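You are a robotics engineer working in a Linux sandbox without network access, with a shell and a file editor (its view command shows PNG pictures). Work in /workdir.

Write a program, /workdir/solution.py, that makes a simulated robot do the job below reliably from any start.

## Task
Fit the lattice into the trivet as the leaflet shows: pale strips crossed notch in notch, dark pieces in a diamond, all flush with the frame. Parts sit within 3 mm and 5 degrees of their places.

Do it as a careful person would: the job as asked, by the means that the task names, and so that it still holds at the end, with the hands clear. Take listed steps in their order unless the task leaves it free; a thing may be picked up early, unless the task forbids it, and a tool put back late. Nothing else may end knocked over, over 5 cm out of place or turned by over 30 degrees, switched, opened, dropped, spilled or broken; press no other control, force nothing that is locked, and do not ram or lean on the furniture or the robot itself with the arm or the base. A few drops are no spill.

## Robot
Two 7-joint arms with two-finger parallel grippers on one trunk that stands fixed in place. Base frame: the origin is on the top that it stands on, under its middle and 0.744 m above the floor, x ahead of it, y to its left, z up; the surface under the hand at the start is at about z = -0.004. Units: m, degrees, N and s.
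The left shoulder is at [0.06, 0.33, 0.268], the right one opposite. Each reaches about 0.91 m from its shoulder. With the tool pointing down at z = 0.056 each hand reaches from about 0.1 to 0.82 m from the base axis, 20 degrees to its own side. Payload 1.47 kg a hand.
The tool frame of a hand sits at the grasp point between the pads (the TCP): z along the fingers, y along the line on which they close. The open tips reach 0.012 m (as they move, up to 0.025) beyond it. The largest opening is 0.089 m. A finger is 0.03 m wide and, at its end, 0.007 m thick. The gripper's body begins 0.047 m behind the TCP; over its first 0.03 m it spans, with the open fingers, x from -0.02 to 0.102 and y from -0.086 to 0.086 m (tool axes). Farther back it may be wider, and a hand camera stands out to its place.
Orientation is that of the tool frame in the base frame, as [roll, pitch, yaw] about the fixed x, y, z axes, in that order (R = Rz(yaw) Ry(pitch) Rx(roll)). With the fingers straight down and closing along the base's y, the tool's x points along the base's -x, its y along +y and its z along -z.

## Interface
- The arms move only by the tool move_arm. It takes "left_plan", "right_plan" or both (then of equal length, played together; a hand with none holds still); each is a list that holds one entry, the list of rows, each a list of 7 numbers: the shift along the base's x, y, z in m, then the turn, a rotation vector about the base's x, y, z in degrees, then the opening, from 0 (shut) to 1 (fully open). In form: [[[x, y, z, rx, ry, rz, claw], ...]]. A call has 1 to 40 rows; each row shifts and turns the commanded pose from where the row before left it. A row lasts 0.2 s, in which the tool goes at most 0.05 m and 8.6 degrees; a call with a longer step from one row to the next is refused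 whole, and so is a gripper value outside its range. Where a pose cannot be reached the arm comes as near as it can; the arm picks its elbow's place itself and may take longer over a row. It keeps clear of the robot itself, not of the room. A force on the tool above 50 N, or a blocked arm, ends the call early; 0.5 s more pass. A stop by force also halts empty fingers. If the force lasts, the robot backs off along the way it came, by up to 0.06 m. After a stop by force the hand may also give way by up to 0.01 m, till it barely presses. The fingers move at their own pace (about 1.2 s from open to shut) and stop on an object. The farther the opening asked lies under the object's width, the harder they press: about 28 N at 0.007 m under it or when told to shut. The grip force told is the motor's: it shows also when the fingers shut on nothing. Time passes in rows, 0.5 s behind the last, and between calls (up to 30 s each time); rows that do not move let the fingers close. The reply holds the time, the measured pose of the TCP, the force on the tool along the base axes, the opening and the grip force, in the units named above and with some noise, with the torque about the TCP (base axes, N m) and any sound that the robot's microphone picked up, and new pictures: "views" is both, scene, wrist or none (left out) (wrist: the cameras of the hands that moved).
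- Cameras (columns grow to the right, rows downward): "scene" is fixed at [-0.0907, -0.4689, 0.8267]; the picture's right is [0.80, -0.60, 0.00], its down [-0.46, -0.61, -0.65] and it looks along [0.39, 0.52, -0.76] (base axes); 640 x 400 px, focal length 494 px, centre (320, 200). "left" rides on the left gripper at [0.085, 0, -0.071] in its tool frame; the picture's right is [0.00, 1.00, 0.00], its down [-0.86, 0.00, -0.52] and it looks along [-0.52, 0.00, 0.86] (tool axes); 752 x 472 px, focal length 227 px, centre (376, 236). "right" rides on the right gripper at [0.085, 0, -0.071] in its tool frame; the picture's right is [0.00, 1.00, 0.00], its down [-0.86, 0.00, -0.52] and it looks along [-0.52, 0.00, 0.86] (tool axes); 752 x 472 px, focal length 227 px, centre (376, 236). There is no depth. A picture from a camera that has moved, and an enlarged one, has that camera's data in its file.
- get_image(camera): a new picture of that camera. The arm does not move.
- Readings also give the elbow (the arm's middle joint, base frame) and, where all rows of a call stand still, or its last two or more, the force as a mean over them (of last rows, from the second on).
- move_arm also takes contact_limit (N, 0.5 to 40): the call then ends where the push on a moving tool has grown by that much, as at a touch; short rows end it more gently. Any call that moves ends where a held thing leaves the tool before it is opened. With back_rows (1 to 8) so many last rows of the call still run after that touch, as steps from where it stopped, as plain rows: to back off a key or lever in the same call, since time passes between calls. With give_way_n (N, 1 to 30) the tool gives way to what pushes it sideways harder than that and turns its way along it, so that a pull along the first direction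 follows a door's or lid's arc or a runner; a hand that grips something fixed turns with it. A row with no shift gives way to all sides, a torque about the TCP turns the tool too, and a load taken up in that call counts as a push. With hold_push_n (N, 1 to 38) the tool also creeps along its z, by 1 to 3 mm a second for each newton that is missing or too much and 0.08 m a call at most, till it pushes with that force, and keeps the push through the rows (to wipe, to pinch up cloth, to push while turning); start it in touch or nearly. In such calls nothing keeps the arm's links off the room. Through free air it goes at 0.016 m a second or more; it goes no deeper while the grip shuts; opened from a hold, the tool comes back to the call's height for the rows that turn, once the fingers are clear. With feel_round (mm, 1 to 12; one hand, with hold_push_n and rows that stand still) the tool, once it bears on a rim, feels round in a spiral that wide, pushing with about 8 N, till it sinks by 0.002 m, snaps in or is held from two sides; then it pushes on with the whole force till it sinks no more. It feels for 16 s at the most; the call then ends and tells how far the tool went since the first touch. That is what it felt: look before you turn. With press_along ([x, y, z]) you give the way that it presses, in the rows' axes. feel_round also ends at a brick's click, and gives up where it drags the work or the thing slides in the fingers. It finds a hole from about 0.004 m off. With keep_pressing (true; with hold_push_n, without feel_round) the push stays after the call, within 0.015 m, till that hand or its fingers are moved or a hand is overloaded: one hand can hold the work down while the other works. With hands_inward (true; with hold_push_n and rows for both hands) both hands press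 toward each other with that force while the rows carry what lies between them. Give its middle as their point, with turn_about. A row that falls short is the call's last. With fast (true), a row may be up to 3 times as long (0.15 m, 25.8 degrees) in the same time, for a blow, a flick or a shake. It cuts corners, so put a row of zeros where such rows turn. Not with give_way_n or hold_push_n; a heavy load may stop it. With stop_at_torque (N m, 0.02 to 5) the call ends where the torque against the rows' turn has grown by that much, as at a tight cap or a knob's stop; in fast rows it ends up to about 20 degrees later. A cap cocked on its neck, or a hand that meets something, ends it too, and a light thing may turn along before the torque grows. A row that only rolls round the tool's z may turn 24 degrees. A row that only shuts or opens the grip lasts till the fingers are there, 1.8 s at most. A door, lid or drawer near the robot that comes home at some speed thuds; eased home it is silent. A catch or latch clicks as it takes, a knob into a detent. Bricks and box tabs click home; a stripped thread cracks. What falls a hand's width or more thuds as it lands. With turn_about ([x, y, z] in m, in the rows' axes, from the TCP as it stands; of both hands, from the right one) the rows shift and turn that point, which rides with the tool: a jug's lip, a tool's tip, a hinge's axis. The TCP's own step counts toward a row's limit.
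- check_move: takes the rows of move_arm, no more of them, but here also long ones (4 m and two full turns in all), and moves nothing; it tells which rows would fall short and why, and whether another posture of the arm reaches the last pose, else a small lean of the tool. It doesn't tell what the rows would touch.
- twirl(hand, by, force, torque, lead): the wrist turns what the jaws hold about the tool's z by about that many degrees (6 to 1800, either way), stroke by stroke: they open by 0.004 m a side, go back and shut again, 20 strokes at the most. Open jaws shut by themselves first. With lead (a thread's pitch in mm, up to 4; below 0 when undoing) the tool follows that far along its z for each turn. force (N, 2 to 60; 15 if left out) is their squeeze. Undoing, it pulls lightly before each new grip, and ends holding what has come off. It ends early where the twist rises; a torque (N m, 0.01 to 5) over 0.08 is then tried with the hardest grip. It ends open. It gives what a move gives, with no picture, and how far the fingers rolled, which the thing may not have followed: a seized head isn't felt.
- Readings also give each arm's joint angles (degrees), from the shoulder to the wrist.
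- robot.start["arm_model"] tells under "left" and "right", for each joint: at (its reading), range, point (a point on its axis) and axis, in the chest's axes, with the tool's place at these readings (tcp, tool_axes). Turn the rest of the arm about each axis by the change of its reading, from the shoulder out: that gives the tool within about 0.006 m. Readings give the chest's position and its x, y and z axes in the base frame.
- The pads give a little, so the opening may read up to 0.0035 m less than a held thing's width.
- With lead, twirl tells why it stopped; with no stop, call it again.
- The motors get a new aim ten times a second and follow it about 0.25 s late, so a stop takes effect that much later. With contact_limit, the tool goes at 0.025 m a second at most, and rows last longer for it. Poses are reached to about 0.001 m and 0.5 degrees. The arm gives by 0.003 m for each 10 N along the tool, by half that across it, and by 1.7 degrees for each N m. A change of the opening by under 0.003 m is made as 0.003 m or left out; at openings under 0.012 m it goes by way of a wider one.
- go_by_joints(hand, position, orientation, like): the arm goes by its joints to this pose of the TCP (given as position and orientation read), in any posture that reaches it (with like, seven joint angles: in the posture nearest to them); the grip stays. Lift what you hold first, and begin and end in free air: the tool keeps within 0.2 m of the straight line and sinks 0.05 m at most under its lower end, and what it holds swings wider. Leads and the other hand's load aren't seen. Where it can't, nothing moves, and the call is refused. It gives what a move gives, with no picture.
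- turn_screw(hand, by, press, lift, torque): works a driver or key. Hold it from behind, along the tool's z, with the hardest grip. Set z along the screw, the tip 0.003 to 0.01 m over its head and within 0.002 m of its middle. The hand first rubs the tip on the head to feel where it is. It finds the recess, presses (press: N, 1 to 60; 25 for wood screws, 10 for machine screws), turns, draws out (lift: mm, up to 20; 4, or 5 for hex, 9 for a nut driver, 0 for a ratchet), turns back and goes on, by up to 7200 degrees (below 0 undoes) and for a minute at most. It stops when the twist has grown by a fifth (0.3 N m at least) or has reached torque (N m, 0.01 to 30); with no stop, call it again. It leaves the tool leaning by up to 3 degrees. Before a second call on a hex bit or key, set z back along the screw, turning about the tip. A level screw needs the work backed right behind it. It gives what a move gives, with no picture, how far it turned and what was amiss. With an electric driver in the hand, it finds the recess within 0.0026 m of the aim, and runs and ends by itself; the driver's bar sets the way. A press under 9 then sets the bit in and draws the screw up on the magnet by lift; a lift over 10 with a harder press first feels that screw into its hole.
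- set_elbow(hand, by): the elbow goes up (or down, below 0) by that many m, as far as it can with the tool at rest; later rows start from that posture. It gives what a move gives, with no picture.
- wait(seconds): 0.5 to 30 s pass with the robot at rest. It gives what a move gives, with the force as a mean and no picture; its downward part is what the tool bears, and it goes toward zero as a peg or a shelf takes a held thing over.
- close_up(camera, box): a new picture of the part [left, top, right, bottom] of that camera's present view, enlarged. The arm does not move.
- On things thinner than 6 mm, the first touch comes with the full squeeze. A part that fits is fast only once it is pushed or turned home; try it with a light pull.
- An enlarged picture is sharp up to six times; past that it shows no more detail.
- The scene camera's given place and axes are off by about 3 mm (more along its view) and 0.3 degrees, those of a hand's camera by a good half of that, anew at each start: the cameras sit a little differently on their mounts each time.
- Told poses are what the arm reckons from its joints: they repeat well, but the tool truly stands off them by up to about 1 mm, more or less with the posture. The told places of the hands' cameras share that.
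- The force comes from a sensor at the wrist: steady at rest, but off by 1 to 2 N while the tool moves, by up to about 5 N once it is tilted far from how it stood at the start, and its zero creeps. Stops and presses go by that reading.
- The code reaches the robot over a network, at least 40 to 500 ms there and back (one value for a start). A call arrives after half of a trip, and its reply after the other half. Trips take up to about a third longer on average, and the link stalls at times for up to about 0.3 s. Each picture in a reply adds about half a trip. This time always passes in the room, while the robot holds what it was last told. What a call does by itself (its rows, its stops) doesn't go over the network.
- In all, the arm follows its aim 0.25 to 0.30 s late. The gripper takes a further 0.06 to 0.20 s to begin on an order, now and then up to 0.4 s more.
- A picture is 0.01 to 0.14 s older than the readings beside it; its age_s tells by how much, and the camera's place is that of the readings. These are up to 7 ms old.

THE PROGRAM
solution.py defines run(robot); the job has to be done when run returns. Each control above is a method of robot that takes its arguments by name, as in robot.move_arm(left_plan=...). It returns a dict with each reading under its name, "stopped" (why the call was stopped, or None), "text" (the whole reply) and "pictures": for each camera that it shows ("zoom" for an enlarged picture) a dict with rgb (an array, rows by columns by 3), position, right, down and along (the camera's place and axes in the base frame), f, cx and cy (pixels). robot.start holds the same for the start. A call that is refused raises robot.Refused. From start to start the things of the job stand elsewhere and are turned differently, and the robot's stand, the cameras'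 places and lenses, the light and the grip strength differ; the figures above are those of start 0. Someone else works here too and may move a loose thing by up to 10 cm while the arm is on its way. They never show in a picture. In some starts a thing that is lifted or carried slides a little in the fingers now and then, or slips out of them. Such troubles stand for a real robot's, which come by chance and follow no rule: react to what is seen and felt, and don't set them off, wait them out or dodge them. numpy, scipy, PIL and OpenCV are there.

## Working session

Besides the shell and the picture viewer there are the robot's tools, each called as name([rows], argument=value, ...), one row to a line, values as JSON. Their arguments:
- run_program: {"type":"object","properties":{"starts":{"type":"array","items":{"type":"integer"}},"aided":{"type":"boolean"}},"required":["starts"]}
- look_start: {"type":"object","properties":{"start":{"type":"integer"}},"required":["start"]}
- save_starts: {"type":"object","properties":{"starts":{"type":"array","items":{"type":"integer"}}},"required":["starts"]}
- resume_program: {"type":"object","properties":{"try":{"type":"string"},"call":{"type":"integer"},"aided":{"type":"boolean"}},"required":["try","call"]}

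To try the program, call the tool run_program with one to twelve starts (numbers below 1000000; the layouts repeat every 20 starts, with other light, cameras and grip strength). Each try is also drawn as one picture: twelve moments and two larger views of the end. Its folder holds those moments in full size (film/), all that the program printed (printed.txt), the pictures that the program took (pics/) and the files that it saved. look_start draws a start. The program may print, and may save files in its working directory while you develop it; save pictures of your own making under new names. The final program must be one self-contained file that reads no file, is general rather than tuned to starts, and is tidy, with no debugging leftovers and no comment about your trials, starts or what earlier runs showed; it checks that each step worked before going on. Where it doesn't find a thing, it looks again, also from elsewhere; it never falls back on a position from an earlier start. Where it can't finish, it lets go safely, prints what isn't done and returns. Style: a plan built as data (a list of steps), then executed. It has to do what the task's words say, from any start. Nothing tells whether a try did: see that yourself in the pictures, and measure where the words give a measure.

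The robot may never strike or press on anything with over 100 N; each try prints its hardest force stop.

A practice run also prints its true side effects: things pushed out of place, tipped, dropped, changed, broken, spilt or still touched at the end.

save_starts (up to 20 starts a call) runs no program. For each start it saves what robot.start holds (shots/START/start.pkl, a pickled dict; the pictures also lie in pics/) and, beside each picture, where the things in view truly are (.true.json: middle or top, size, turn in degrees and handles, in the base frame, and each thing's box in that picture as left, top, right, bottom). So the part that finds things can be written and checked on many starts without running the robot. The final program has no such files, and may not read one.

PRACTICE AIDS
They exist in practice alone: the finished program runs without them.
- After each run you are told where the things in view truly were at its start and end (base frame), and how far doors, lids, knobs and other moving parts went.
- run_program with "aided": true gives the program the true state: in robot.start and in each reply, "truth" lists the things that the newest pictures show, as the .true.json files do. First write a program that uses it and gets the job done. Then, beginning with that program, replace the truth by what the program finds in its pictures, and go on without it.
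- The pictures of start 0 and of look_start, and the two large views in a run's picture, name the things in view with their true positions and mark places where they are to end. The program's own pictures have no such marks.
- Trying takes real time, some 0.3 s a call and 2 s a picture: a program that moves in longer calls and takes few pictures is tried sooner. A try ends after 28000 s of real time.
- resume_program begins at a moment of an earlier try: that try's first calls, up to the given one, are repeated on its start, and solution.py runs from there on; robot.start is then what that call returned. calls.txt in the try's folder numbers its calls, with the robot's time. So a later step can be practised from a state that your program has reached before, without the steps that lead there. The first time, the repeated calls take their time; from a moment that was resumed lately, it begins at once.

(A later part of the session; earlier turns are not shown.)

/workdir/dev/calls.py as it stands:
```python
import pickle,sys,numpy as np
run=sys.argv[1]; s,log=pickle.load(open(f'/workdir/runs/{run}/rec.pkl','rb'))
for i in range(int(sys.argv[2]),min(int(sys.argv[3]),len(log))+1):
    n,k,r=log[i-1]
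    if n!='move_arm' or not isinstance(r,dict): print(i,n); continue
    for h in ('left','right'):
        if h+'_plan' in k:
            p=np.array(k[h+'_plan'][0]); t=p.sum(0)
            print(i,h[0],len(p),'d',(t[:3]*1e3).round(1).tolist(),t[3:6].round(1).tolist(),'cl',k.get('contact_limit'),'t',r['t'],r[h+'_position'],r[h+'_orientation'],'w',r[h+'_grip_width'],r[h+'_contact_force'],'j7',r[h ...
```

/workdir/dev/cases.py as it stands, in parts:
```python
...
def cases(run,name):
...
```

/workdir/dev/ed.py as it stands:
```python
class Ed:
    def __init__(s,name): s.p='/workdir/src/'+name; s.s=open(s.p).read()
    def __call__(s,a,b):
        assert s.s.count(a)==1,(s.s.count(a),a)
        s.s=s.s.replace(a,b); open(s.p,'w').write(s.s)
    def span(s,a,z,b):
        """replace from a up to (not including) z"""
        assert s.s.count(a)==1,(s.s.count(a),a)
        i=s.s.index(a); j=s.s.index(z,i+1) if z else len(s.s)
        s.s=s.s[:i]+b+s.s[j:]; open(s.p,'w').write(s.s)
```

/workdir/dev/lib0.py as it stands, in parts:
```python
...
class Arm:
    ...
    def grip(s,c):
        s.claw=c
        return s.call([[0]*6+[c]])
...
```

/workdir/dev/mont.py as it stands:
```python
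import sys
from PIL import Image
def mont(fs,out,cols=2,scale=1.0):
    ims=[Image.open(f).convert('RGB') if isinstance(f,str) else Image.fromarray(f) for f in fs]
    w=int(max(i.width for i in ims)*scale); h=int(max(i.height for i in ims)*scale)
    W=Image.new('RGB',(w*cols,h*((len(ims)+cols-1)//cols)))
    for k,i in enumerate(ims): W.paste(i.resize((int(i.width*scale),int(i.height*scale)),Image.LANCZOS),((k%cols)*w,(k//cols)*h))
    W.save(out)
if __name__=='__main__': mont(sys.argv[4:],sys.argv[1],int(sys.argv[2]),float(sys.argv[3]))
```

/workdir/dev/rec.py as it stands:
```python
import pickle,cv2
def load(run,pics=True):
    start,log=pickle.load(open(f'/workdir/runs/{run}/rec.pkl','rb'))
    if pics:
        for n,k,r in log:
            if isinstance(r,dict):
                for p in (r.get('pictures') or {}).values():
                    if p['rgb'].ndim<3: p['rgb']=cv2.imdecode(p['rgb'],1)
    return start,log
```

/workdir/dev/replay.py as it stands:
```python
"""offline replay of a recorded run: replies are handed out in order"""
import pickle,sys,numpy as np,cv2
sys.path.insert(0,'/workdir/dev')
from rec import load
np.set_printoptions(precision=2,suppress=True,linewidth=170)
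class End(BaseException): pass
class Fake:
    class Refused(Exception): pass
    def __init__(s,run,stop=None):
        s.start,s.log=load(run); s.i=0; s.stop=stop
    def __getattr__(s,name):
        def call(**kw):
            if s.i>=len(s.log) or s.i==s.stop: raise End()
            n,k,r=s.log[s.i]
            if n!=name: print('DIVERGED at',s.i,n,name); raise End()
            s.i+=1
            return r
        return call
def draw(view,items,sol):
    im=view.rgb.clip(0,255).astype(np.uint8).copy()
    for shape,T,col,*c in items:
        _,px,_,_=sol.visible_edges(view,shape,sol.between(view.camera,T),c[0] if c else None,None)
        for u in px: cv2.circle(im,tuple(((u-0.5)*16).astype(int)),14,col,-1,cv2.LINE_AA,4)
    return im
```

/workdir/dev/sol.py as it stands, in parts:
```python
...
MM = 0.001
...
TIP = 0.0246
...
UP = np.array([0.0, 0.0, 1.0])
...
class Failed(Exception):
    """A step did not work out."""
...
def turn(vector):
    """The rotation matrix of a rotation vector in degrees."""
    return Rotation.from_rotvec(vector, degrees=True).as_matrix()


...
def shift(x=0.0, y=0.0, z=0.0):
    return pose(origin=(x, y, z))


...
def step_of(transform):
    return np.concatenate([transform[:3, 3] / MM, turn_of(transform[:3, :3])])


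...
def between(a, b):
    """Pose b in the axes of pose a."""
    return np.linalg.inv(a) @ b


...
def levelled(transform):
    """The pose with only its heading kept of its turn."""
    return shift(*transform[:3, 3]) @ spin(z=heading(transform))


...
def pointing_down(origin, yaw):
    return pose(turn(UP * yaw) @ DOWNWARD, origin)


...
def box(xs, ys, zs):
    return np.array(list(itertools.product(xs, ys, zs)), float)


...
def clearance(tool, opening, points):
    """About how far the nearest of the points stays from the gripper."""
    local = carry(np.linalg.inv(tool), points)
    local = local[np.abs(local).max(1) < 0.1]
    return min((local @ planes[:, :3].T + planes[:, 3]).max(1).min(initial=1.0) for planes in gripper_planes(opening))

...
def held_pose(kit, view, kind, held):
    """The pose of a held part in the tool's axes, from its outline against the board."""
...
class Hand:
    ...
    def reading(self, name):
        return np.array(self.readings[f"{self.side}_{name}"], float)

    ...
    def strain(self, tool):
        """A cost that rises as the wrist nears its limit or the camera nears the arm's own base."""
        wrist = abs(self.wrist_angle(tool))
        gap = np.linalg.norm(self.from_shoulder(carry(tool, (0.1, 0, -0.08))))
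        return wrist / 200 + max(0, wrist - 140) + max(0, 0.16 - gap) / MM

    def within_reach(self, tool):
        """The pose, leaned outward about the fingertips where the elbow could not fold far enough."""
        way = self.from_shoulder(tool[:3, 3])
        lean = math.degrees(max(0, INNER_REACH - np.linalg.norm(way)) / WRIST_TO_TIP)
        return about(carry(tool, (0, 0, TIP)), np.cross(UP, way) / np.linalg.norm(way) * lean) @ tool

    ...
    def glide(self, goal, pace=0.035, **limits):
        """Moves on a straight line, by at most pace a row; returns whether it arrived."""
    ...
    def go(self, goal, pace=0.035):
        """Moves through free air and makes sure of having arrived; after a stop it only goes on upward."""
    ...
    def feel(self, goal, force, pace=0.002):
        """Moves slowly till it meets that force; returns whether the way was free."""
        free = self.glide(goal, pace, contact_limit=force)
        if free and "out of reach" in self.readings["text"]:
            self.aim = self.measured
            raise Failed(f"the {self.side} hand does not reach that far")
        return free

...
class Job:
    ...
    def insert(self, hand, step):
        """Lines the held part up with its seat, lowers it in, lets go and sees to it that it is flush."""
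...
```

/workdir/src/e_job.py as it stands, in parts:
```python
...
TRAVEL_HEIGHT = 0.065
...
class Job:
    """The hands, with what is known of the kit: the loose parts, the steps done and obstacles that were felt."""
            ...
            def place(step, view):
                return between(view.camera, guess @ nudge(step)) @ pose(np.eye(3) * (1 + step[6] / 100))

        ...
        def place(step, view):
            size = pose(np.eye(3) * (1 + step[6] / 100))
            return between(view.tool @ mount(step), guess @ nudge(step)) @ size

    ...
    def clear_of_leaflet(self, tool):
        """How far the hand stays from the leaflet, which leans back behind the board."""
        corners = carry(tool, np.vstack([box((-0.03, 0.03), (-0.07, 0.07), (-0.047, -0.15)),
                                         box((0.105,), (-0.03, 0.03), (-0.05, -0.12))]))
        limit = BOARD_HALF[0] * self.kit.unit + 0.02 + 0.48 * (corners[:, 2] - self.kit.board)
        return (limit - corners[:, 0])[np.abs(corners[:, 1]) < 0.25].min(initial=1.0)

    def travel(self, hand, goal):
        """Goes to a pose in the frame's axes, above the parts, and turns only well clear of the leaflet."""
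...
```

```bash
cd /workdir && python3 dev/calls.py 025_start34 150 167 | cut -c1-250; echo; python3 dev/calls.py 025_start34 678 686 | cut -c1-250; echo; python3 dev/calls.py 025_start26 853 862 | cut -c1-250; echo; python3 dev/calls.py 025_start34 752 760 | cut -c1-250; awk -F'[][]' '$2>=290 && $2<=400' runs/025_start26/out.txt | cut -c1-200;  awk -F'[][]' '$2>=750 && $2<=800' runs/025_start34/out.txt | cut -c1-200
```

```text
150 close_up
151 l 1 d [-0.0, 0.0, 26.8] [-0.0, 0.0, 0.0] cl None t 259.6 [0.3055, 0.2533, 0.0993] [-179.8, -0.1, -179.9] w 0.0201 [1.0, -0.4, 0.8] j7 -151.1  
152 l 25 d [39.5, 38.2, 9.5] [0.1, 0.1, 180.4] cl None t 265.3 [0.3455, 0.2922, 0.1082] [179.9, -0.2, 0.3] w 0.0201 [0.8, -0.7, 0.9] j7 3.3  
153 l 8 d [41.4, 14.5, -10.0] [-45.0, -0.3, 0.0] cl None t 267.7 [0.3866, 0.3077, 0.098] [135.1, -0.1, 0.5] w 0.0201 [0.9, -0.3, 0.6] j7 -54.8  
154 r 18 d [16.0, 541.8, -86.4] [-0.1, 0.0, -89.5] cl None t 272.0 [0.3466, 0.1223, 0.1939] [179.9, -0.1, 0.7] w 0.0201 [-0.2, -0.2, -0.5] j7 54.7  
155 r 8 d [-0.8, 110.8, -50.0] [45.1, 0.4, -0.1] cl None t 274.5 [0.346, 0.2323, 0.1437] [-134.9, 0.0, 0.2] w 0.0201 [0.2, 0.1, -0.3] j7 -10.9  
156 r 2 d [-0.4, 28.4, -28.2] [-0.0, 0.0, 0.1] cl None t 275.6 [0.3455, 0.2621, 0.1164] [-134.9, 0.0, 0.2] w 0.0201 [0.2, -0.3, 0.0] j7 -12.6  
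157 r 5 d [-0.2, 13.9, -14.3] [-0.0, 0.0, 0.1] cl 4 t 277.4 [0.3453, 0.2752, 0.1018] [-134.9, 0.0, 0.2] w 0.0201 [0.4, 0.1, -0.2] j7 -13.8  
158 r 1 d [0.0, 0.0, 0.0] [0.0, 0.0, 0.0] cl None t 278.7 [0.3453, 0.2752, 0.1015] [-134.9, 0.1, 0.1] w 0.0061 [0.5, -0.6, -0.4] j7 -13.7  
159 l 1 d [0.0, 0.0, 0.0] [0.0, 0.0, 0.0] cl None t 280.0 [0.3864, 0.3075, 0.0981] [135.1, -0.1, 0.4] w 0.0323 [0.8, -0.3, 0.6] j7 -54.7  
160 l 3 d [-0.3, 42.4, 42.4] [0.0, 0.0, 0.0] cl None t 281.3 [0.3856, 0.3494, 0.1402] [135.2, -0.1, 0.5] w 0.0323 [0.3, -0.7, 0.6] j7 -50.9  
161 l 19 d [-56.1, 71.1, 139.4] [45.2, -33.3, -81.4] cl None t 285.9 [0.3304, 0.4207, 0.2797] [179.9, 0.2, -90.2] w 0.0143 [0.8, -0.5, 0.3] j7 -97.0  
162 r 8 d [29.7, 16.8, -7.7] [-45.1, -0.4, 0.0] cl None t 288.4 [0.3747, 0.2918, 0.0933] [-179.6, -0.1, 0.4] w 0.0061 [0.0, 0.1, -0.4] j7 55.2  
163 close_up
164 r 1 d [-0.0, -0.0, 5.1] [-0.0, 0.0, 0.0] cl None t 289.6 [0.3744, 0.292, 0.0946] [-179.5, -0.1, 0.4] w 0.0061 [0.1, -0.1, -0.6] j7 55.2  
165 r 1 d [0.2, -0.0, 4.1] [-0.4, 0.1, 0.1] cl None t 290.6 [0.3744, 0.292, 0.0945] [-179.5, -0.1, 0.4] w 0.0061 [0.1, -0.1, -0.4] j7 55.2  
166 r 7 d [-0.1, -0.3, 40.0] [0.0, 0.0, 0.0] cl None t 291.7 [0.3744, 0.292, 0.0945] [-179.5, -0.1, 0.4] w 0.0061 [0.0, -0.1, -0.6] j7 55.2  
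167 r 17 d [49.5, -499.0, -20.4] [-0.3, -0.5, 90.0] cl None t 295.9 [0.4236, -0.2077, 0.074] [-179.9, -0.4, 90.4] w 0.0061 [0.4, -0.1, -1.0] j7 -72.5  

678 l 1 d [0.2, 0.1, -15.1] [-0.0, -0.0, 0.0] cl None t 1195.4 [0.3441, 0.4013, 0.0541] [179.9, 0.0, 89.7] w 0.0279 [0.8, -0.4, 0.1] j7 54.5  
679 l 8 d [-0.1, -0.0, -22.1] [0.0, 0.0, -0.0] cl 3 t 1197.9 [0.3445, 0.4017, 0.0339] [179.9, 0.0, 89.7] w 0.0279 [1.3, -0.4, 0.8] j7 57.5 stopped in row 8 (left hand): the force on the tool changed by as much 
680 l 1 d [0.0, 0.0, 1.1] [0.0, 0.0, 0.0] cl None t 1198.8 [0.3443, 0.4017, 0.0352] [179.9, -0.1, 89.7] w 0.0279 [1.3, -0.9, 0.3] j7 57.3  
681 l 1 d [0.0, 0.0, 0.0] [0.0, 0.0, 0.0] cl None t 1200.3 [0.3442, 0.4016, 0.0352] [179.9, -0.1, 89.7] w 0.0201 [1.1, -0.6, 0.4] j7 57.3  
682 l 3 d [0.0, 0.0, 30.0] [0.0, 0.0, 0.0] cl None t 1201.7 [0.344, 0.4016, 0.0658] [179.9, -0.1, 89.6] w 0.0201 [0.7, -0.3, 0.2] j7 53.8  
683 close_up
684 l 1 d [-0.0, 0.0, 33.5] [0.0, -0.0, 0.0] cl None t 1202.9 [0.3443, 0.4018, 0.0991] [179.8, -0.1, 89.7] w 0.0201 [1.3, -0.4, 0.3] j7 52.9  
685 l 14 d [1.3, -109.9, 9.5] [0.0, 0.1, -89.2] cl None t 1204.8 [0.3442, 0.3512, 0.1029] [-180.0, -0.3, 48.5] w 0.0 [1.3, -0.4, 0.0] j7 22.9 stopped in row 7 (left hand): the held thing left the tool; the comman 
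686 l 7 d [-0.1, -0.2, 40.0] [0.0, 0.0, 0.0] cl None t 1207.0 [0.3446, 0.3508, 0.1434] [179.9, -0.3, 48.5] w 0.0 [0.8, -0.5, 0.3] j7 23.0  

853 l 1 d [0.3, -0.5, -15.4] [-0.0, -0.1, -0.2] cl None t 1753.6 [0.4162, 0.3146, 0.053] [-179.8, 0.0, 83.9] w 0.0271 [-1.0, -0.5, 1.1] j7 34.6  
854 l 8 d [-0.2, -0.0, -22.0] [-0.0, -0.0, -0.0] cl 3 t 1756.4 [0.4164, 0.3147, 0.0336] [-179.8, 0.0, 83.9] w 0.0271 [-1.6, -0.4, 1.5] j7 33.9 stopped in row 8 (left hand): the force on the tool changed by as much 
855 l 1 d [0.0, 0.0, 1.1] [0.0, 0.0, 0.0] cl None t 1757.7 [0.4164, 0.3144, 0.0344] [-179.8, 0.0, 83.8] w 0.0271 [-1.3, -0.9, 0.9] j7 33.9  
856 l 1 d [0.0, 0.0, 0.0] [0.0, 0.0, 0.0] cl None t 1759.2 [0.4164, 0.3144, 0.0343] [-179.8, 0.0, 83.8] w 0.0191 [-1.4, -0.8, 1.1] j7 33.9  
857 l 3 d [0.0, 0.0, 30.0] [0.0, 0.0, 0.0] cl None t 1760.8 [0.4157, 0.3145, 0.0641] [-179.8, 0.0, 83.8] w 0.0191 [-1.2, -0.7, 0.8] j7 35.2  
858 close_up
859 l 1 d [0.0, -0.0, 32.6] [0.0, -0.0, -0.0] cl None t 1762.9 [0.4157, 0.3144, 0.0974] [-179.8, 0.0, 83.9] w 0.0191 [-1.0, -0.5, 0.6] j7 36.3  
860 l 14 d [-9.4, -91.1, 9.6] [-0.1, -0.1, -89.5] cl None t 1766.6 [0.407, 0.2228, 0.1067] [179.9, 0.1, -6.0] w 0.0191 [-1.3, -0.6, 1.2] j7 -35.2  
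861 l 8 d [-26.0, 20.0, -8.3] [-44.8, 4.5, 0.1] cl None t 1768.8 [0.3887, 0.2368, 0.101] [148.3, 0.1, -5.7] w 0.0 [-1.4, -1.4, 0.8] j7 -56.5 stopped in row 6 (left hand): the held thing left the tool; the comman 
862 l 7 d [2.1, 20.9, 34.0] [0.0, 0.0, 0.0] cl None t 1771.2 [0.3909, 0.2576, 0.135] [148.3, 0.1, -5.6] w 0.0 [-1.6, -1.2, 0.9] j7 -55.3  

752 r 7 d [100.6, -68.5, 10.7] [0.0, -0.0, 36.9] cl None t 1323.0 [0.4225, -0.0716, 0.1085] [-179.9, 0.3, 172.3] w 0.0279 [-0.1, -0.7, 0.2] j7 -142.3  
753 r 1 d [25.8, 0.2, 0.2] [0.0, 0.1, 0.0] cl None t 1324.0 [0.4486, -0.0717, 0.1091] [-179.9, 0.2, 172.3] w 0.0279 [-0.2, -0.8, 0.4] j7 -146.4  
754 close_up
755 r 1 d [-0.0, -0.0, -10.6] [0.0, 0.0, 0.0] cl None t 1325.2 [0.4487, -0.0715, 0.0985] [-179.9, 0.3, 172.3] w 0.0279 [-0.2, -1.0, 1.1] j7 -147.5  
756 r 1 d [-0.0, -0.0, -29.4] [0.0, 0.1, 0.0] cl None t 1326.1 [0.4484, -0.0721, 0.069] [-179.8, -0.3, 172.3] w 0.0279 [-0.3, -0.6, 0.6] j7 -151.5  
757 close_up
758 r 1 d [-0.1, 0.3, -15.3] [0.0, -0.1, 0.0] cl None t 1327.4 [0.4487, -0.0714, 0.054] [-179.9, -0.2, 172.3] w 0.0279 [-0.1, -0.6, 0.1] j7 -153.2  
759 r 8 d [-0.1, -0.0, -22.0] [0.0, -0.0, 0.0] cl 3 t 1329.0 [0.4484, -0.0711, 0.0462] [-179.9, -0.2, 172.3] w 0.0279 [-0.6, -1.2, 0.7] j7 -154.1 stopped in row 5 (right hand): the force on the tool changed by as muc 
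760 r 6 d [-0.0, -0.0, 40.0] [0.0, 0.0, 0.0] cl None t 1331.0 [0.4482, -0.0718, 0.0859] [-179.9, -0.2, 172.3] w 0.0279 [-0.2, -1.0, 0.5] j7 -150.1  
[294] sight [ 0.8  0.8 -0.5 -0.  -0.3  0.2] 0.85 cost 44.8
[296] pick touched 0.5
[298] grip 0.0191 [-0.3 -0.9  0.6]
[300] held [ 0.37  0.09 -0.4  -0.   -0.06  0.59] 0.94 0.6 149
[308] grip 0.0056 [0.2 0.  0.5]
[313] held [ 0.22 -0.02  0.41  0.    0.01  0.08] 0.95 0.4 91
[318] level -0.5
[321] frame [ 0.49  0.74  0.53  0.01  0.01 -0.  ] 0.92
[325] lowered False [-0.6 -0.4  0.9] 8.9
[325] NOTE blocked
[328] level -1.3
[331] frame [ 0.23  0.07  0.68  0.02 -0.01 -0.02] 0.9
[335] lowered False [-1.2  0.   0.3] 9.6
[335] NOTE blocked
[338] TROUBLE the strip did not meet the rim
[349] frame [ 0.43 -0.01 -0.52  0.01  0.    0.01] 0.9
[361] survey s(-3,264,-13|-1|1.02) s(-3,297,-12|-1|1.01) s(-3,329,-13|-1|1.00)
[374] survey s(140,-281,-13|1|0.96) p(92,-261,-13|1|1.05) p(13,-160,-13|1|1.05) p(-33,-382,-13|1|1.05) p(121,-138,-13|1|1.05) p(-40,-337,-13|1|1.05) p(-69,-156,-13|1|1.03) p(10,-215,-13|1|1.01) p(-43,
[376] sight [-0.1  0.1  0.   0.   0.  -0.2] 1.0 cost 0.4
[379] grip 0.0056 [-0.2 -0.8  0.2]
[381] held [-0.18  0.08  0.09  0.   -0.01  0.07] 0.98 0.6 87
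[386] level 0.9
[389] frame [ 0.29 -0.05  0.66  0.01 -0.02  0.  ] 0.91
[393] lowered True [-0.4 -0.4  0.6] -0.9
[395] proud -0.9
[395] ===== upper strip 1
[398] sight [ 0.1 -0.2 -0.1 -0.  -0.1  0. ] 1.05 cost 0.0
[750] pressed [0.1]
[750] ===== right piece 4
[757] sight [ 0.1 -0.4  0.2  0.1 -0.  -0.1] 1.05 cost 43.8
[759] pick touched 12.3
[759] TROUBLE the fingers met something on the way down
[763] frame [ 0.22  0.39 -0.12  0.    0.04  0.02] 0.74
[775] survey 
[788] survey p(73,-140,-21|0|1.01)
[794] sight [-0.  -0.2  0.  -0.  -0.   0.1] 1.05 cost 46.4
[796] pick touched 11.9
[796] TROUBLE the fingers met something on the way down
[800] frame [ 0.28  0.3  -0.17  0.02  0.01 -0.01] 0.75
```

```bash
cd /workdir && cat dev/t_held.py; cat > /tmp/h.py <<'E'
import sys; sys.path.insert(0,'/workdir/dev')
from cases import *
ims=[]
for call,(kit,view,kind,held) in cases('025_start26','held_pose'):
    if call in (300,313,381):
        p=sol.held_pose(kit,view,kind,held); print(sol.step_of(held).round(1),sol.step_of(p).round(1))
        ims.append(draw(view,[(kit.solid[kind],view.tool@p,(0,255,0),1)],sol))
mont(ims[:2],'/tmp/m.png',1,1.0)
E
python3 /tmp/h.py
```

```text
import sys; sys.path.insert(0,'/workdir/dev')
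from cases import *
import os
from multiprocessing import Pool
def f(run):
    out=[]
    for call,(kit,view,kind,held) in cases(run,'held_pose'):
        L=[]; sol.print=lambda *a:L.append(a)
        T=sol.held_pose(kit,view,kind,held)
        if isinstance(T,sol.Part): T=T.place
        _,st,sup,ends,n=L[-1]
        if kind=='piece' and (abs(st[0])>1 or sup<0.9 or ends<0.7) or kind=='strip' and (sup<0.9 or abs(st[0])>1.2):
            im=draw(view,[(kit.solid[kind],view.tool@T,(0,255,0),sol.BRIGHTER),(kit.solid[kind],view.tool@held,(255,0,0),sol.BRIGHTER)],sol)
            out.append((run,call,kind,st.round(1),sup,ends,im))
    return out
runs=[os.path.basename(d) for d in sorted(glob.glob('/workdir/runs/'+sys.argv[1]+'*'))]
R=sum(Pool(2).map(f,runs),[])
for r in R: print(*r[:-1])
mont([r[-1] for r in R[:12]],'/tmp/m.png',3,0.66)
held [ 0.37  0.09 -0.4  -0.   -0.06  0.59] 0.94 0.6 149
[ -41.9    0.    23.7   -0.2 -127.2 -127.2] [ -41.6   -0.3   23.3    0.5 -126.9 -126.9]
held [ 0.22 -0.02  0.41  0.    0.01  0.08] 0.95 0.4 91
[  -0.6    0.    25.3   -0.  -179.9    0. ] [  -0.4   -0.    25.7    0.1 -179.9    0. ]
held [-0.18  0.08  0.09  0.   -0.01  0.07] 0.98 0.6 87
[  0.    0.   24.9 180.    0.   -0.4] [ -0.1   0.1  25.  180.    0.1  -0.4]
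```

View /tmp/m.png

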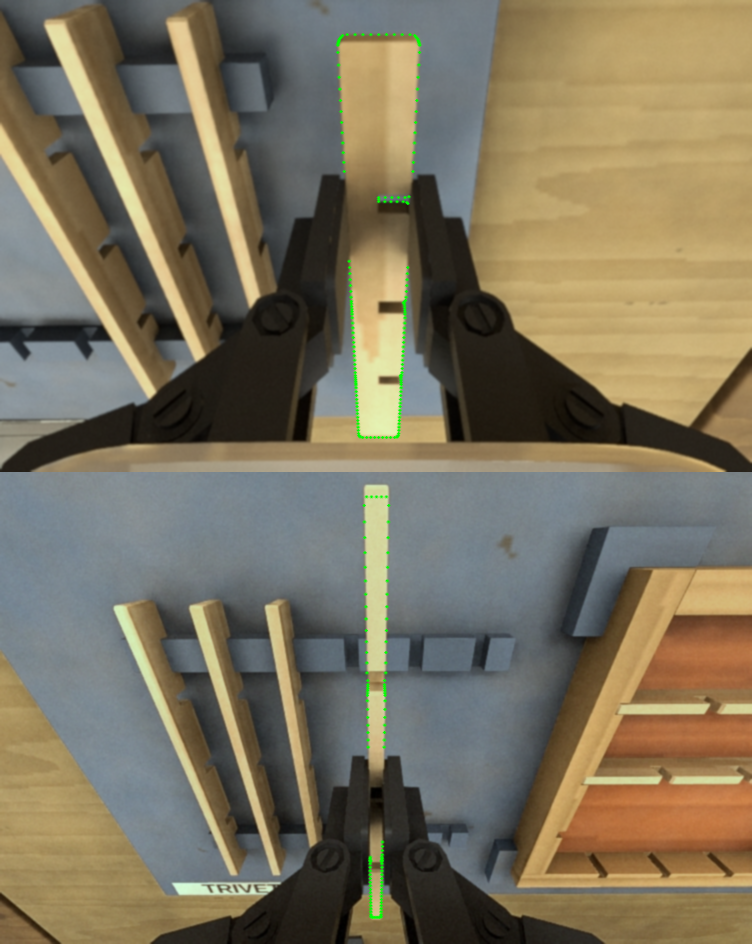

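```bash
cd /workdir && cat > /tmp/e.py <<'E'
import sys; sys.path.insert(0,'/workdir/dev')
from ed import Ed
e=Ed('c_world.py')
e('''def held_pose(kit, view, kind, held):
    """The pose of a held part in the tool's axes, from its outline against the board."""''','''def held_pose(kit, view, kind, held, doubt):
    """The pose of a held part in the tool's axes, from its outline against the board.

    The doubt (mm) is how far the part may lie along the fingers from where it is thought to be.
    """''')
e('spread = [0.5 if kind == "strip" else 0.15,','spread = [doubt * (0.5 if kind == "strip" else 0.15),')
e('spread, (3, 2, 1.5, 1, 0.7), AGAINST','spread, (2 + doubt, 2, 1.5, 1, 0.7), AGAINST')
e=Ed('e_job.py')
e('def inspect(self, hand):','def inspect(self, hand, doubt=1):')
e('view, part.kind, part.place)','view, part.kind, part.place, doubt)')
e('''        taker.go(taker.frame @ spot @ pointing_down((0.03, 0, 0.01), 180))
        self.inspect(taker)''','''        taker.go(taker.frame @ pointing_down((0.03, taker.sign * 0.2, TRAVEL_HEIGHT), 180))
        self.inspect(taker, doubt=4)''')
e('''    """A tool pose in a part's axes, the opening with which the fingers come down, and how short they may stop."""
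    tool: np.ndarray
    opening: float
    spare: float
    cost: float
''','''    """A tool pose in a part's axes, the fingers' opening, how short they may stop, and the room they have."""
    tool: np.ndarray
    opening: float
    spare: float
    cost: float
    room: float = 0.0
''')
e('''            room = min(clearance(tool, opening, obstacles) for opening in (grip.opening, grip.opening - 0.008))
            grip.cost += 4 * max(0, 2.5 - room / MM)
            grip.cost += max(0, 10 - self.clear_of_leaflet(tool) / MM) / 2 + hand.strain(hand.frame @ tool)
''','''            grip.room = min(clearance(tool, opening, obstacles) for opening in (grip.opening, grip.opening - 0.008))
            grip.cost += 4 * max(0, 2.5 - grip.room / MM) + self.awkwardness(hand, tool)
''')
e('''            return hand.strain(hand.frame @ tool) + max(0, 10 - self.clear_of_leaflet(tool) / MM) + 1000 * tool[2, 2]''','''            return self.awkwardness(hand, tool) + 1000 * tool[2, 2]''')
e('''    def clear_of_leaflet(self, tool):
        """How far the hand stays from the leaflet, which leans back behind the board."""''','''    def awkwardness(self, hand, tool):
        """A cost for straining the arm and for nearing the leaflet, which leans back behind the board."""''')
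e('''        return (limit - corners[:, 0])[np.abs(corners[:, 1]) < 0.25].min(initial=1.0)
''','''        gap = (limit - corners[:, 0])[np.abs(corners[:, 1]) < 0.25].min(initial=1.0)
        return hand.strain(hand.frame @ tool) + max(0, 10 - gap / MM) / 2
''')
e('''    def inspect(self, hand, doubt=1):''','''    def drag_clear(self, hand, part):
        """Draws a part away from what hems it in, with the shut fingertips on its top."""
        obstacles, spine = self.obstacles(but=part), self.kit.spine(part)[:, :2]
        outline = KDTree(obstacles[:, :2])

        def room(way):
            return sum(np.sqrt(outline.query(spine + way[:2] * share)[0].min()) for share in np.linspace(0.2, 1, 5))

        def cost(spot):
            off_centre = np.linalg.norm((spot - part.place)[:2, 3])
            return self.awkwardness(hand, spot) + (off_centre - 10 * min(clearance(spot, 0.0, obstacles), 3 * MM)) / MM

        way = max((turn(UP * yaw)[:, 0] * length for yaw in range(0, 360, 20) for length in (0.015, 0.03)), key=room)
        top = self.kit.section(part)[1] + TIP
        spot = min((levelled(part.place) @ pointing_down((x, y, top), yaw)
                    for x, y, yaw in box((0, -0.01, 0.01), np.linspace(-0.009, 0.009, 7), range(0, 360, 90))), key=cost)
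        hand.opening = 0.0
        self.travel(hand, shift(z=0.03) @ between(hand.frame, hand.within_reach(hand.frame @ spot)))
        hand.feel(shift(z=-0.036) @ hand.aim, 4, pace=0.003)
        hand.glide(shift(z=-2 * MM) @ hand.aim)
        hand.feel(shift(*way) @ hand.aim, 15, pace=0.004)
        print('NOTE dragged', (way * 1e3).round(), hand.reading('contact_force'), hand.readings['stopped'])
        self.bumps = []

    def inspect(self, hand, doubt=1):''')
e('''        half_width, top = np.abs(stance[1:3, 1:3]) @ (kit.half_thick, kit.half_height)
''','')
e('''        stance, half_length = between(level, part.place), kit.half_length[part.kind]
''','''        half_length, (half_width, top) = kit.half_length[part.kind], kit.section(part)
''')
e('tool[2, 3] += stance[2, 0] *','tool[2, 3] += part.place[2, 0] *')
e('''        if part.fallen:
            print('NOTE fetch\'''','''        if grip.room < 0 and self.bumps:
            self.drag_clear(hand, part)
            raise Failed("the fingers had no room beside the part")
        if part.fallen:
            print('NOTE fetch\'''')
e('np.linspace(-0.8, 0.8, 13)','np.linspace(-0.95, 0.95, 15)')
e=Ed('c_world.py')
e('''    def overlaps(self, part, others):''','''    def section(self, part):
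        """Half the width and half the height of a part as it lies."""
        return np.abs(between(levelled(part.place), part.place)[1:3, 1:3]) @ (self.half_thick, self.half_height)

    def overlaps(self, part, others):''')
E
python3 /tmp/e.py; cat > dev/x_resume.py <<'E'

_job_init = Job.__init__
def _resumed_init(self, robot, plan):
    robot.start = dict(robot.wait(seconds=0.5))
    robot.start['pictures'] = {c: robot.get_image(camera=c)['pictures'][c] for c in ('left', 'right', 'scene')}
    _job_init(self, robot, plan)
    self.done = plan[:DONE]
Job.__init__ = _resumed_init
_carry_out = Job.carry_out
Job.carry_out = lambda self, step: None if step in self.done else _carry_out(self, step)
E
echo 'DONE = 13' > /tmp/done.py; python3 dev/build.py dev/x_resume.py /tmp/done.py && python3 dev/lint.py; sed -i 's/sol.held_pose(kit,view,kind,held)/sol.held_pose(kit,view,kind,held,4)/' /tmp/h.py; python3 /tmp/h.py
```

```text
held [ 0.4   0.09 -0.45 -0.   -0.05  0.59] 0.94 0.6 149
[ -41.9    0.    23.7   -0.2 -127.2 -127.2] [ -41.5   -0.3   23.2    0.5 -126.9 -126.9]
held [ 2.24 -0.02 -0.82  0.    0.    0.09] 1.0 0.6 92
[  -0.6    0.    25.3   -0.  -179.9    0. ] [   1.6   -0.    24.5    0.1 -179.9    0. ]
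held [-0.19  0.08  0.15  0.   -0.01  0.07] 0.98 0.6 87
[  0.    0.   24.9 180.    0.   -0.4] [ -0.1   0.1  25.  180.    0.1  -0.4]
```

resume_program(try="025_start34", call=750)

```text
start 34: the program ran to its end; ended at 1936 s after 361 calls; force stops 0; side effects: none; picture: runs/026_start34/film.png
truly, at the start (base frame, m): notched strip middle [0.345, 0.247, 0.021], turned 0.0 degrees; notched strip middle [0.344, 0.349, 0.021], turned 0.0 degrees; notched strip middle [0.345, 0.281, 0.021], turned 0.0 degrees; notched strip middle [0.344, 0.383, 0.021], turned 0.0 degrees; notched strip middle [0.345, 0.315, 0.021], turned 0.0 degrees; notched strip middle [0.344, 0.417, 0.021], turned 0.0 degrees; pointed piece middle [0.346, -0.065, 0.019], turned 27.0 degrees; pointed piece middle [0.451, -0.081, 0.019], turned 18.0 degrees; pointed piece middle [0.341, -0.276, 0.019], turned -130.0 degrees; pointed piece middle [0.304, -0.244, 0.021], turned 0.0 degrees; pointed piece middle [0.403, -0.118, 0.021], turned 0.0 degrees; pointed piece middle [0.403, -0.16, 0.021], turned 0.0 degrees; pointed piece middle [0.438, -0.312, 0.019], turned 54.0 degrees; pointed piece middle [0.29, -0.281, 0.019], turned -60.0 degrees; lattice trivet leaflet middle [0.632, 0.066, 0.129], turned -89.0 degrees; lattice frame middle [0.346, 0.072, 0.021], turned -90.0 degrees
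truly, at the end (base frame, m): 
truly, parts that move: veneer press platen slides from 0 (shut) to 50 (open) mm: 0 at the start, 0 to 0 on the way, 0 at the end
```

```bash
cd /workdir && cut -c1-170 runs/026_start34/out.txt | head -70
```

```text
[4] ===== lower strip 1
[4] ===== lower strip 2
[4] ===== lower strip 3
[4] ===== upper strip 1
[4] ===== upper strip 2
[4] ===== upper strip 3
[4] ===== left piece 1
[4] ===== left piece 2
[4] ===== left piece 3
[4] ===== left piece 4
[4] ===== right piece 1
[4] ===== right piece 2
[4] ===== right piece 3
[4] ===== right piece 4
[12] find [ 0.85 -7.38 10.6   0.    0.   -2.6   4.14] 0.89
[18] cal [ 1.51  1.43  0.05  0.   -0.   -0.15  0.   -1.04  1.51 -0.03 -0.06  0.15] 0.78
[20] rise [0.93 1.   1.02] -0.0009501741366126915 0.0010414617935591227 [0.34672802 0.0721116  0.0337    ] 0.2490630159766951
[28] TROUBLE the frame was not found
[34] find [-0.39 -5.91 10.11  0.    0.   -2.77  4.01] 0.87
[40] cal [-0.05 -0.    0.56  0.    0.    0.01  0.08 -1.16  1.29 -0.05 -0.02  0.14] 0.77
[42] rise [0.93 1.   1.02] -0.0009654154255871114 0.0010409682872862297 [0.34686836 0.07208137 0.0337    ] 0.23559205412660966
[50] TROUBLE the frame was not found
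[56] find [-0.34 -6.15  9.39  0.    0.   -2.77  4.2 ] 0.87
[62] cal [-0.05  0.23  1.16  0.    0.    0.01 -0.06 -1.12  0.96 -0.15 -0.03  0.13] 0.77
[64] rise [0.93 1.   1.02] -0.0007493290375627584 0.0010414136795788777 [0.34693752 0.07206778 0.0338    ] 0.232379963537312
[70] find [ 2.08 -6.53  9.85  0.   -0.   -2.54  3.7 ] 0.79
[76] cal [ 0.37 -2.8  -1.29 -0.   -0.   -0.3   0.32 -0.74 -2.59 -0.02  0.16  0.29] 0.72
[78] rise [0.94 1.   1.  ] 0.0010403210457155046 0.0010402578342827516 [0.34681301 0.07178592 0.0336    ] 0.15590140348584297
[91] survey 
[104] survey p(73,-140,-21|0|1.00)
[110] sight [ 0.  -0.4 -0.   0.1 -0.  -0. ] 1.05 cost 42.6
[112] pick touched 11.6
[112] TROUBLE the fingers met something on the way down
[116] frame [ 0.21 -0.01 -0.12 -0.05  0.02  0.01] 0.75
[128] survey 
[141] survey p(73,-140,-21|0|1.00)
[146] NOTE dragged [-30.   0.   0.] [-0.3 -1.4  0.5] None
[146] TROUBLE the fingers had no room beside the part
[150] frame [ 0.03 -0.16 -0.16 -0.04  0.02 -0.01] 0.75
[162] survey 
[175] survey p(74,-140,-21|0|0.98)
[181] sight [ 0.3 -0.1 -0.   0.1 -0.  -0.1] 1.05 cost 42.1
[183] pick touched 11.5
[183] TROUBLE the fingers met something on the way down
[187] frame [ 0.07  0.21 -0.17 -0.04  0.01 -0.01] 0.74
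[199] survey 
[212] survey p(74,-140,-21|0|1.00)
[217] NOTE dragged [-30.   0.   0.] [ 1.9 -1.6  5.4] None
[217] TROUBLE the fingers had no room beside the part
[221] frame [ 0.23 -0.08 -0.18 -0.04  0.01 -0.02] 0.74
[233] survey 
[246] survey p(74,-140,-21|0|1.00)
[252] sight [ 0.3 -0.5  0.   0.1 -0.   0. ] 1.05 cost 42.9
[254] pick touched 11.8
[254] TROUBLE the fingers met something on the way down
[258] frame [ 0.14  0.01 -0.11 -0.04 -0.01  0.02] 0.75
[270] survey 
[283] survey p(74,-140,-21|0|1.00)
[288] NOTE dragged [-30.   0.   0.] [-0.8 -1.1  0.4] None
[288] TROUBLE the fingers had no room beside the part
[292] frame [ 0.37  0.1  -0.05 -0.03  0.02  0.  ] 0.74
[304] survey 
[317] survey p(75,-140,-21|0|0.99)
[323] sight [ 0.2 -0.1  0.3  0.   0.   0. ] 1.05 cost 41.0
[325] pick touched 11.5
[325] TROUBLE the fingers met something on the way down
[329] frame [-0.06 -0.1   0.16 -0.03  0.01  0.01] 0.75
[341] survey 
[354] survey p(75,-140,-21|0|0.99)
[359] NOTE dragged [ 28. -10.   0.] [-3.  -1.5  5.2] stopped in row 5 (right hand): the force on the tool changed by as much as was asked; the commanded pose now lies on 
```

```bash
cd /workdir && python3 dev/calls.py 026_start34 142 147 | cut -c1-200; python3 dev/calls.py 026_start34 214 218 | cut -c1-200;  python3 dev/calls.py 026_start34 356 360 | cut -c1-200; cat > /tmp/p.py <<'E'
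import sys; sys.path.insert(0,'/workdir/dev')
from rec import load
from mont import mont
s,log=load(sys.argv[1])
ims=[]
for c in map(int,sys.argv[4:]):
    while not (isinstance(log[c-1][2],dict) and log[c-1][2].get('pictures')): c+=1
    print(c); ims.append(list(log[c-1][2]['pictures'].values())[0]['rgb'])
mont(ims,'/tmp/m.png',int(sys.argv[2]),float(sys.argv[3]))
E
cp /tmp/p.py dev/pics.py; python3 dev/pics.py 026_start34 2 0.6 24 26 28 108
```

```text
142 r 12 d [132.5, 246.5, -145.1] [-0.0, 0.0, -8.0] cl None t 1568.1 [0.4112, -0.0666, 0.0992] [-179.8, 0.0, 82.5] w 0.0 [-0.4, -1.2, 0.6] j7 1.1  
143 r 1 d [-0.0, -0.0, -29.0] [-0.0, -0.0, -0.1] cl None t 1569.1 [0.4109, -0.0668, 0.0699] [-179.8, 0.0, 82.4] w 0.0 [-0.7, -1.4, 0.4] j7 2.0  
144 r 12 d [0.0, 0.0, -36.0] [0.0, 0.0, 0.0] cl 4 t 1572.2 [0.4108, -0.0672, 0.0391] [-179.8, 0.0, 82.4] w 0.0 [-0.7, -1.6, 1.0] j7 3.0 stopped in row 12 (right hand): the force on the tool changed by
145 r 1 d [0.0, 0.0, -2.0] [0.0, 0.0, 0.0] cl None t 1573.2 [0.4108, -0.0671, 0.039] [-179.9, -0.1, 82.4] w 0.0 [-1.4, -2.9, 4.8] j7 3.0  
146 r 8 d [-30.0, 0.0, 0.0] [0.0, 0.0, 0.0] cl 15 t 1575.5 [0.3805, -0.0675, 0.0372] [-179.9, -0.1, 82.4] w 0.0 [-0.3, -1.4, 0.5] j7 6.6  
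147 r 6 d [0.0, -0.0, 40.0] [0.0, 0.0, 0.0] cl None t 1577.4 [0.3803, -0.0671, 0.0774] [-179.8, -0.1, 82.4] w 0.0 [-0.3, -1.1, 0.4] j7 5.2  
214 r 1 d [0.1, 0.1, -28.5] [-0.0, -0.0, -0.0] cl None t 1687.0 [0.4208, -0.071, 0.07] [180.0, 0.1, -7.5] w 0.0 [-0.3, -1.3, 0.0] j7 67.7  
215 r 12 d [0.0, 0.0, -36.0] [0.0, 0.0, 0.0] cl 4 t 1690.2 [0.4211, -0.0716, 0.0393] [-179.9, 0.0, -7.5] w 0.0 [-0.4, -1.4, 1.2] j7 71.3 stopped in row 12 (right hand): the force on the tool changed b
216 r 1 d [0.0, 0.0, -2.0] [0.0, 0.0, 0.0] cl None t 1691.1 [0.4212, -0.0715, 0.0393] [180.0, 0.0, -7.5] w 0.0 [-1.8, -2.7, 6.0] j7 71.3  
217 r 8 d [-30.0, 0.0, 0.0] [0.0, 0.0, 0.0] cl 15 t 1693.4 [0.3922, -0.0703, 0.0391] [-179.9, -0.3, -7.5] w 0.0 [1.9, -1.6, 5.4] j7 72.9  
218 r 7 d [0.0, -0.0, 40.0] [0.0, 0.0, 0.0] cl None t 1695.5 [0.3905, -0.0712, 0.077] [-179.9, 0.0, -7.5] w 0.0 [-0.2, -1.4, 0.6] j7 66.8  
356 r 1 d [-0.1, -0.1, -28.8] [-0.0, 0.0, -0.0] cl None t 1924.5 [0.4132, -0.0664, 0.0702] [179.9, -0.1, 82.8] w 0.0 [-0.6, -1.3, 0.7] j7 -27.0  
357 r 12 d [0.0, 0.0, -36.0] [0.0, 0.0, 0.0] cl 4 t 1927.7 [0.4133, -0.0667, 0.0391] [179.8, -0.1, 82.8] w 0.0 [-0.6, -1.7, 1.9] j7 -22.4 stopped in row 12 (right hand): the force on the tool changed 
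358 r 1 d [0.0, 0.0, -2.0] [0.0, 0.0, 0.0] cl None t 1928.7 [0.4133, -0.0666, 0.039] [179.8, 0.0, 82.8] w 0.0 [-2.0, -2.9, 6.5] j7 -22.3  
359 r 8 d [28.2, -10.3, 0.0] [0.0, 0.0, 0.0] cl 15 t 1930.4 [0.4241, -0.0708, 0.0391] [179.9, -0.1, 82.9] w 0.0 [-3.0, -1.5, 5.2] j7 -23.6 stopped in row 5 (right hand): the force on the tool changed 
360 r 6 d [-0.0, -0.0, 40.0] [0.0, 0.0, 0.0] cl None t 1932.4 [0.4241, -0.0705, 0.0778] [179.9, -0.1, 82.8] w 0.0 [-0.5, -0.9, 1.4] j7 -29.3  
24
26
28
110
```

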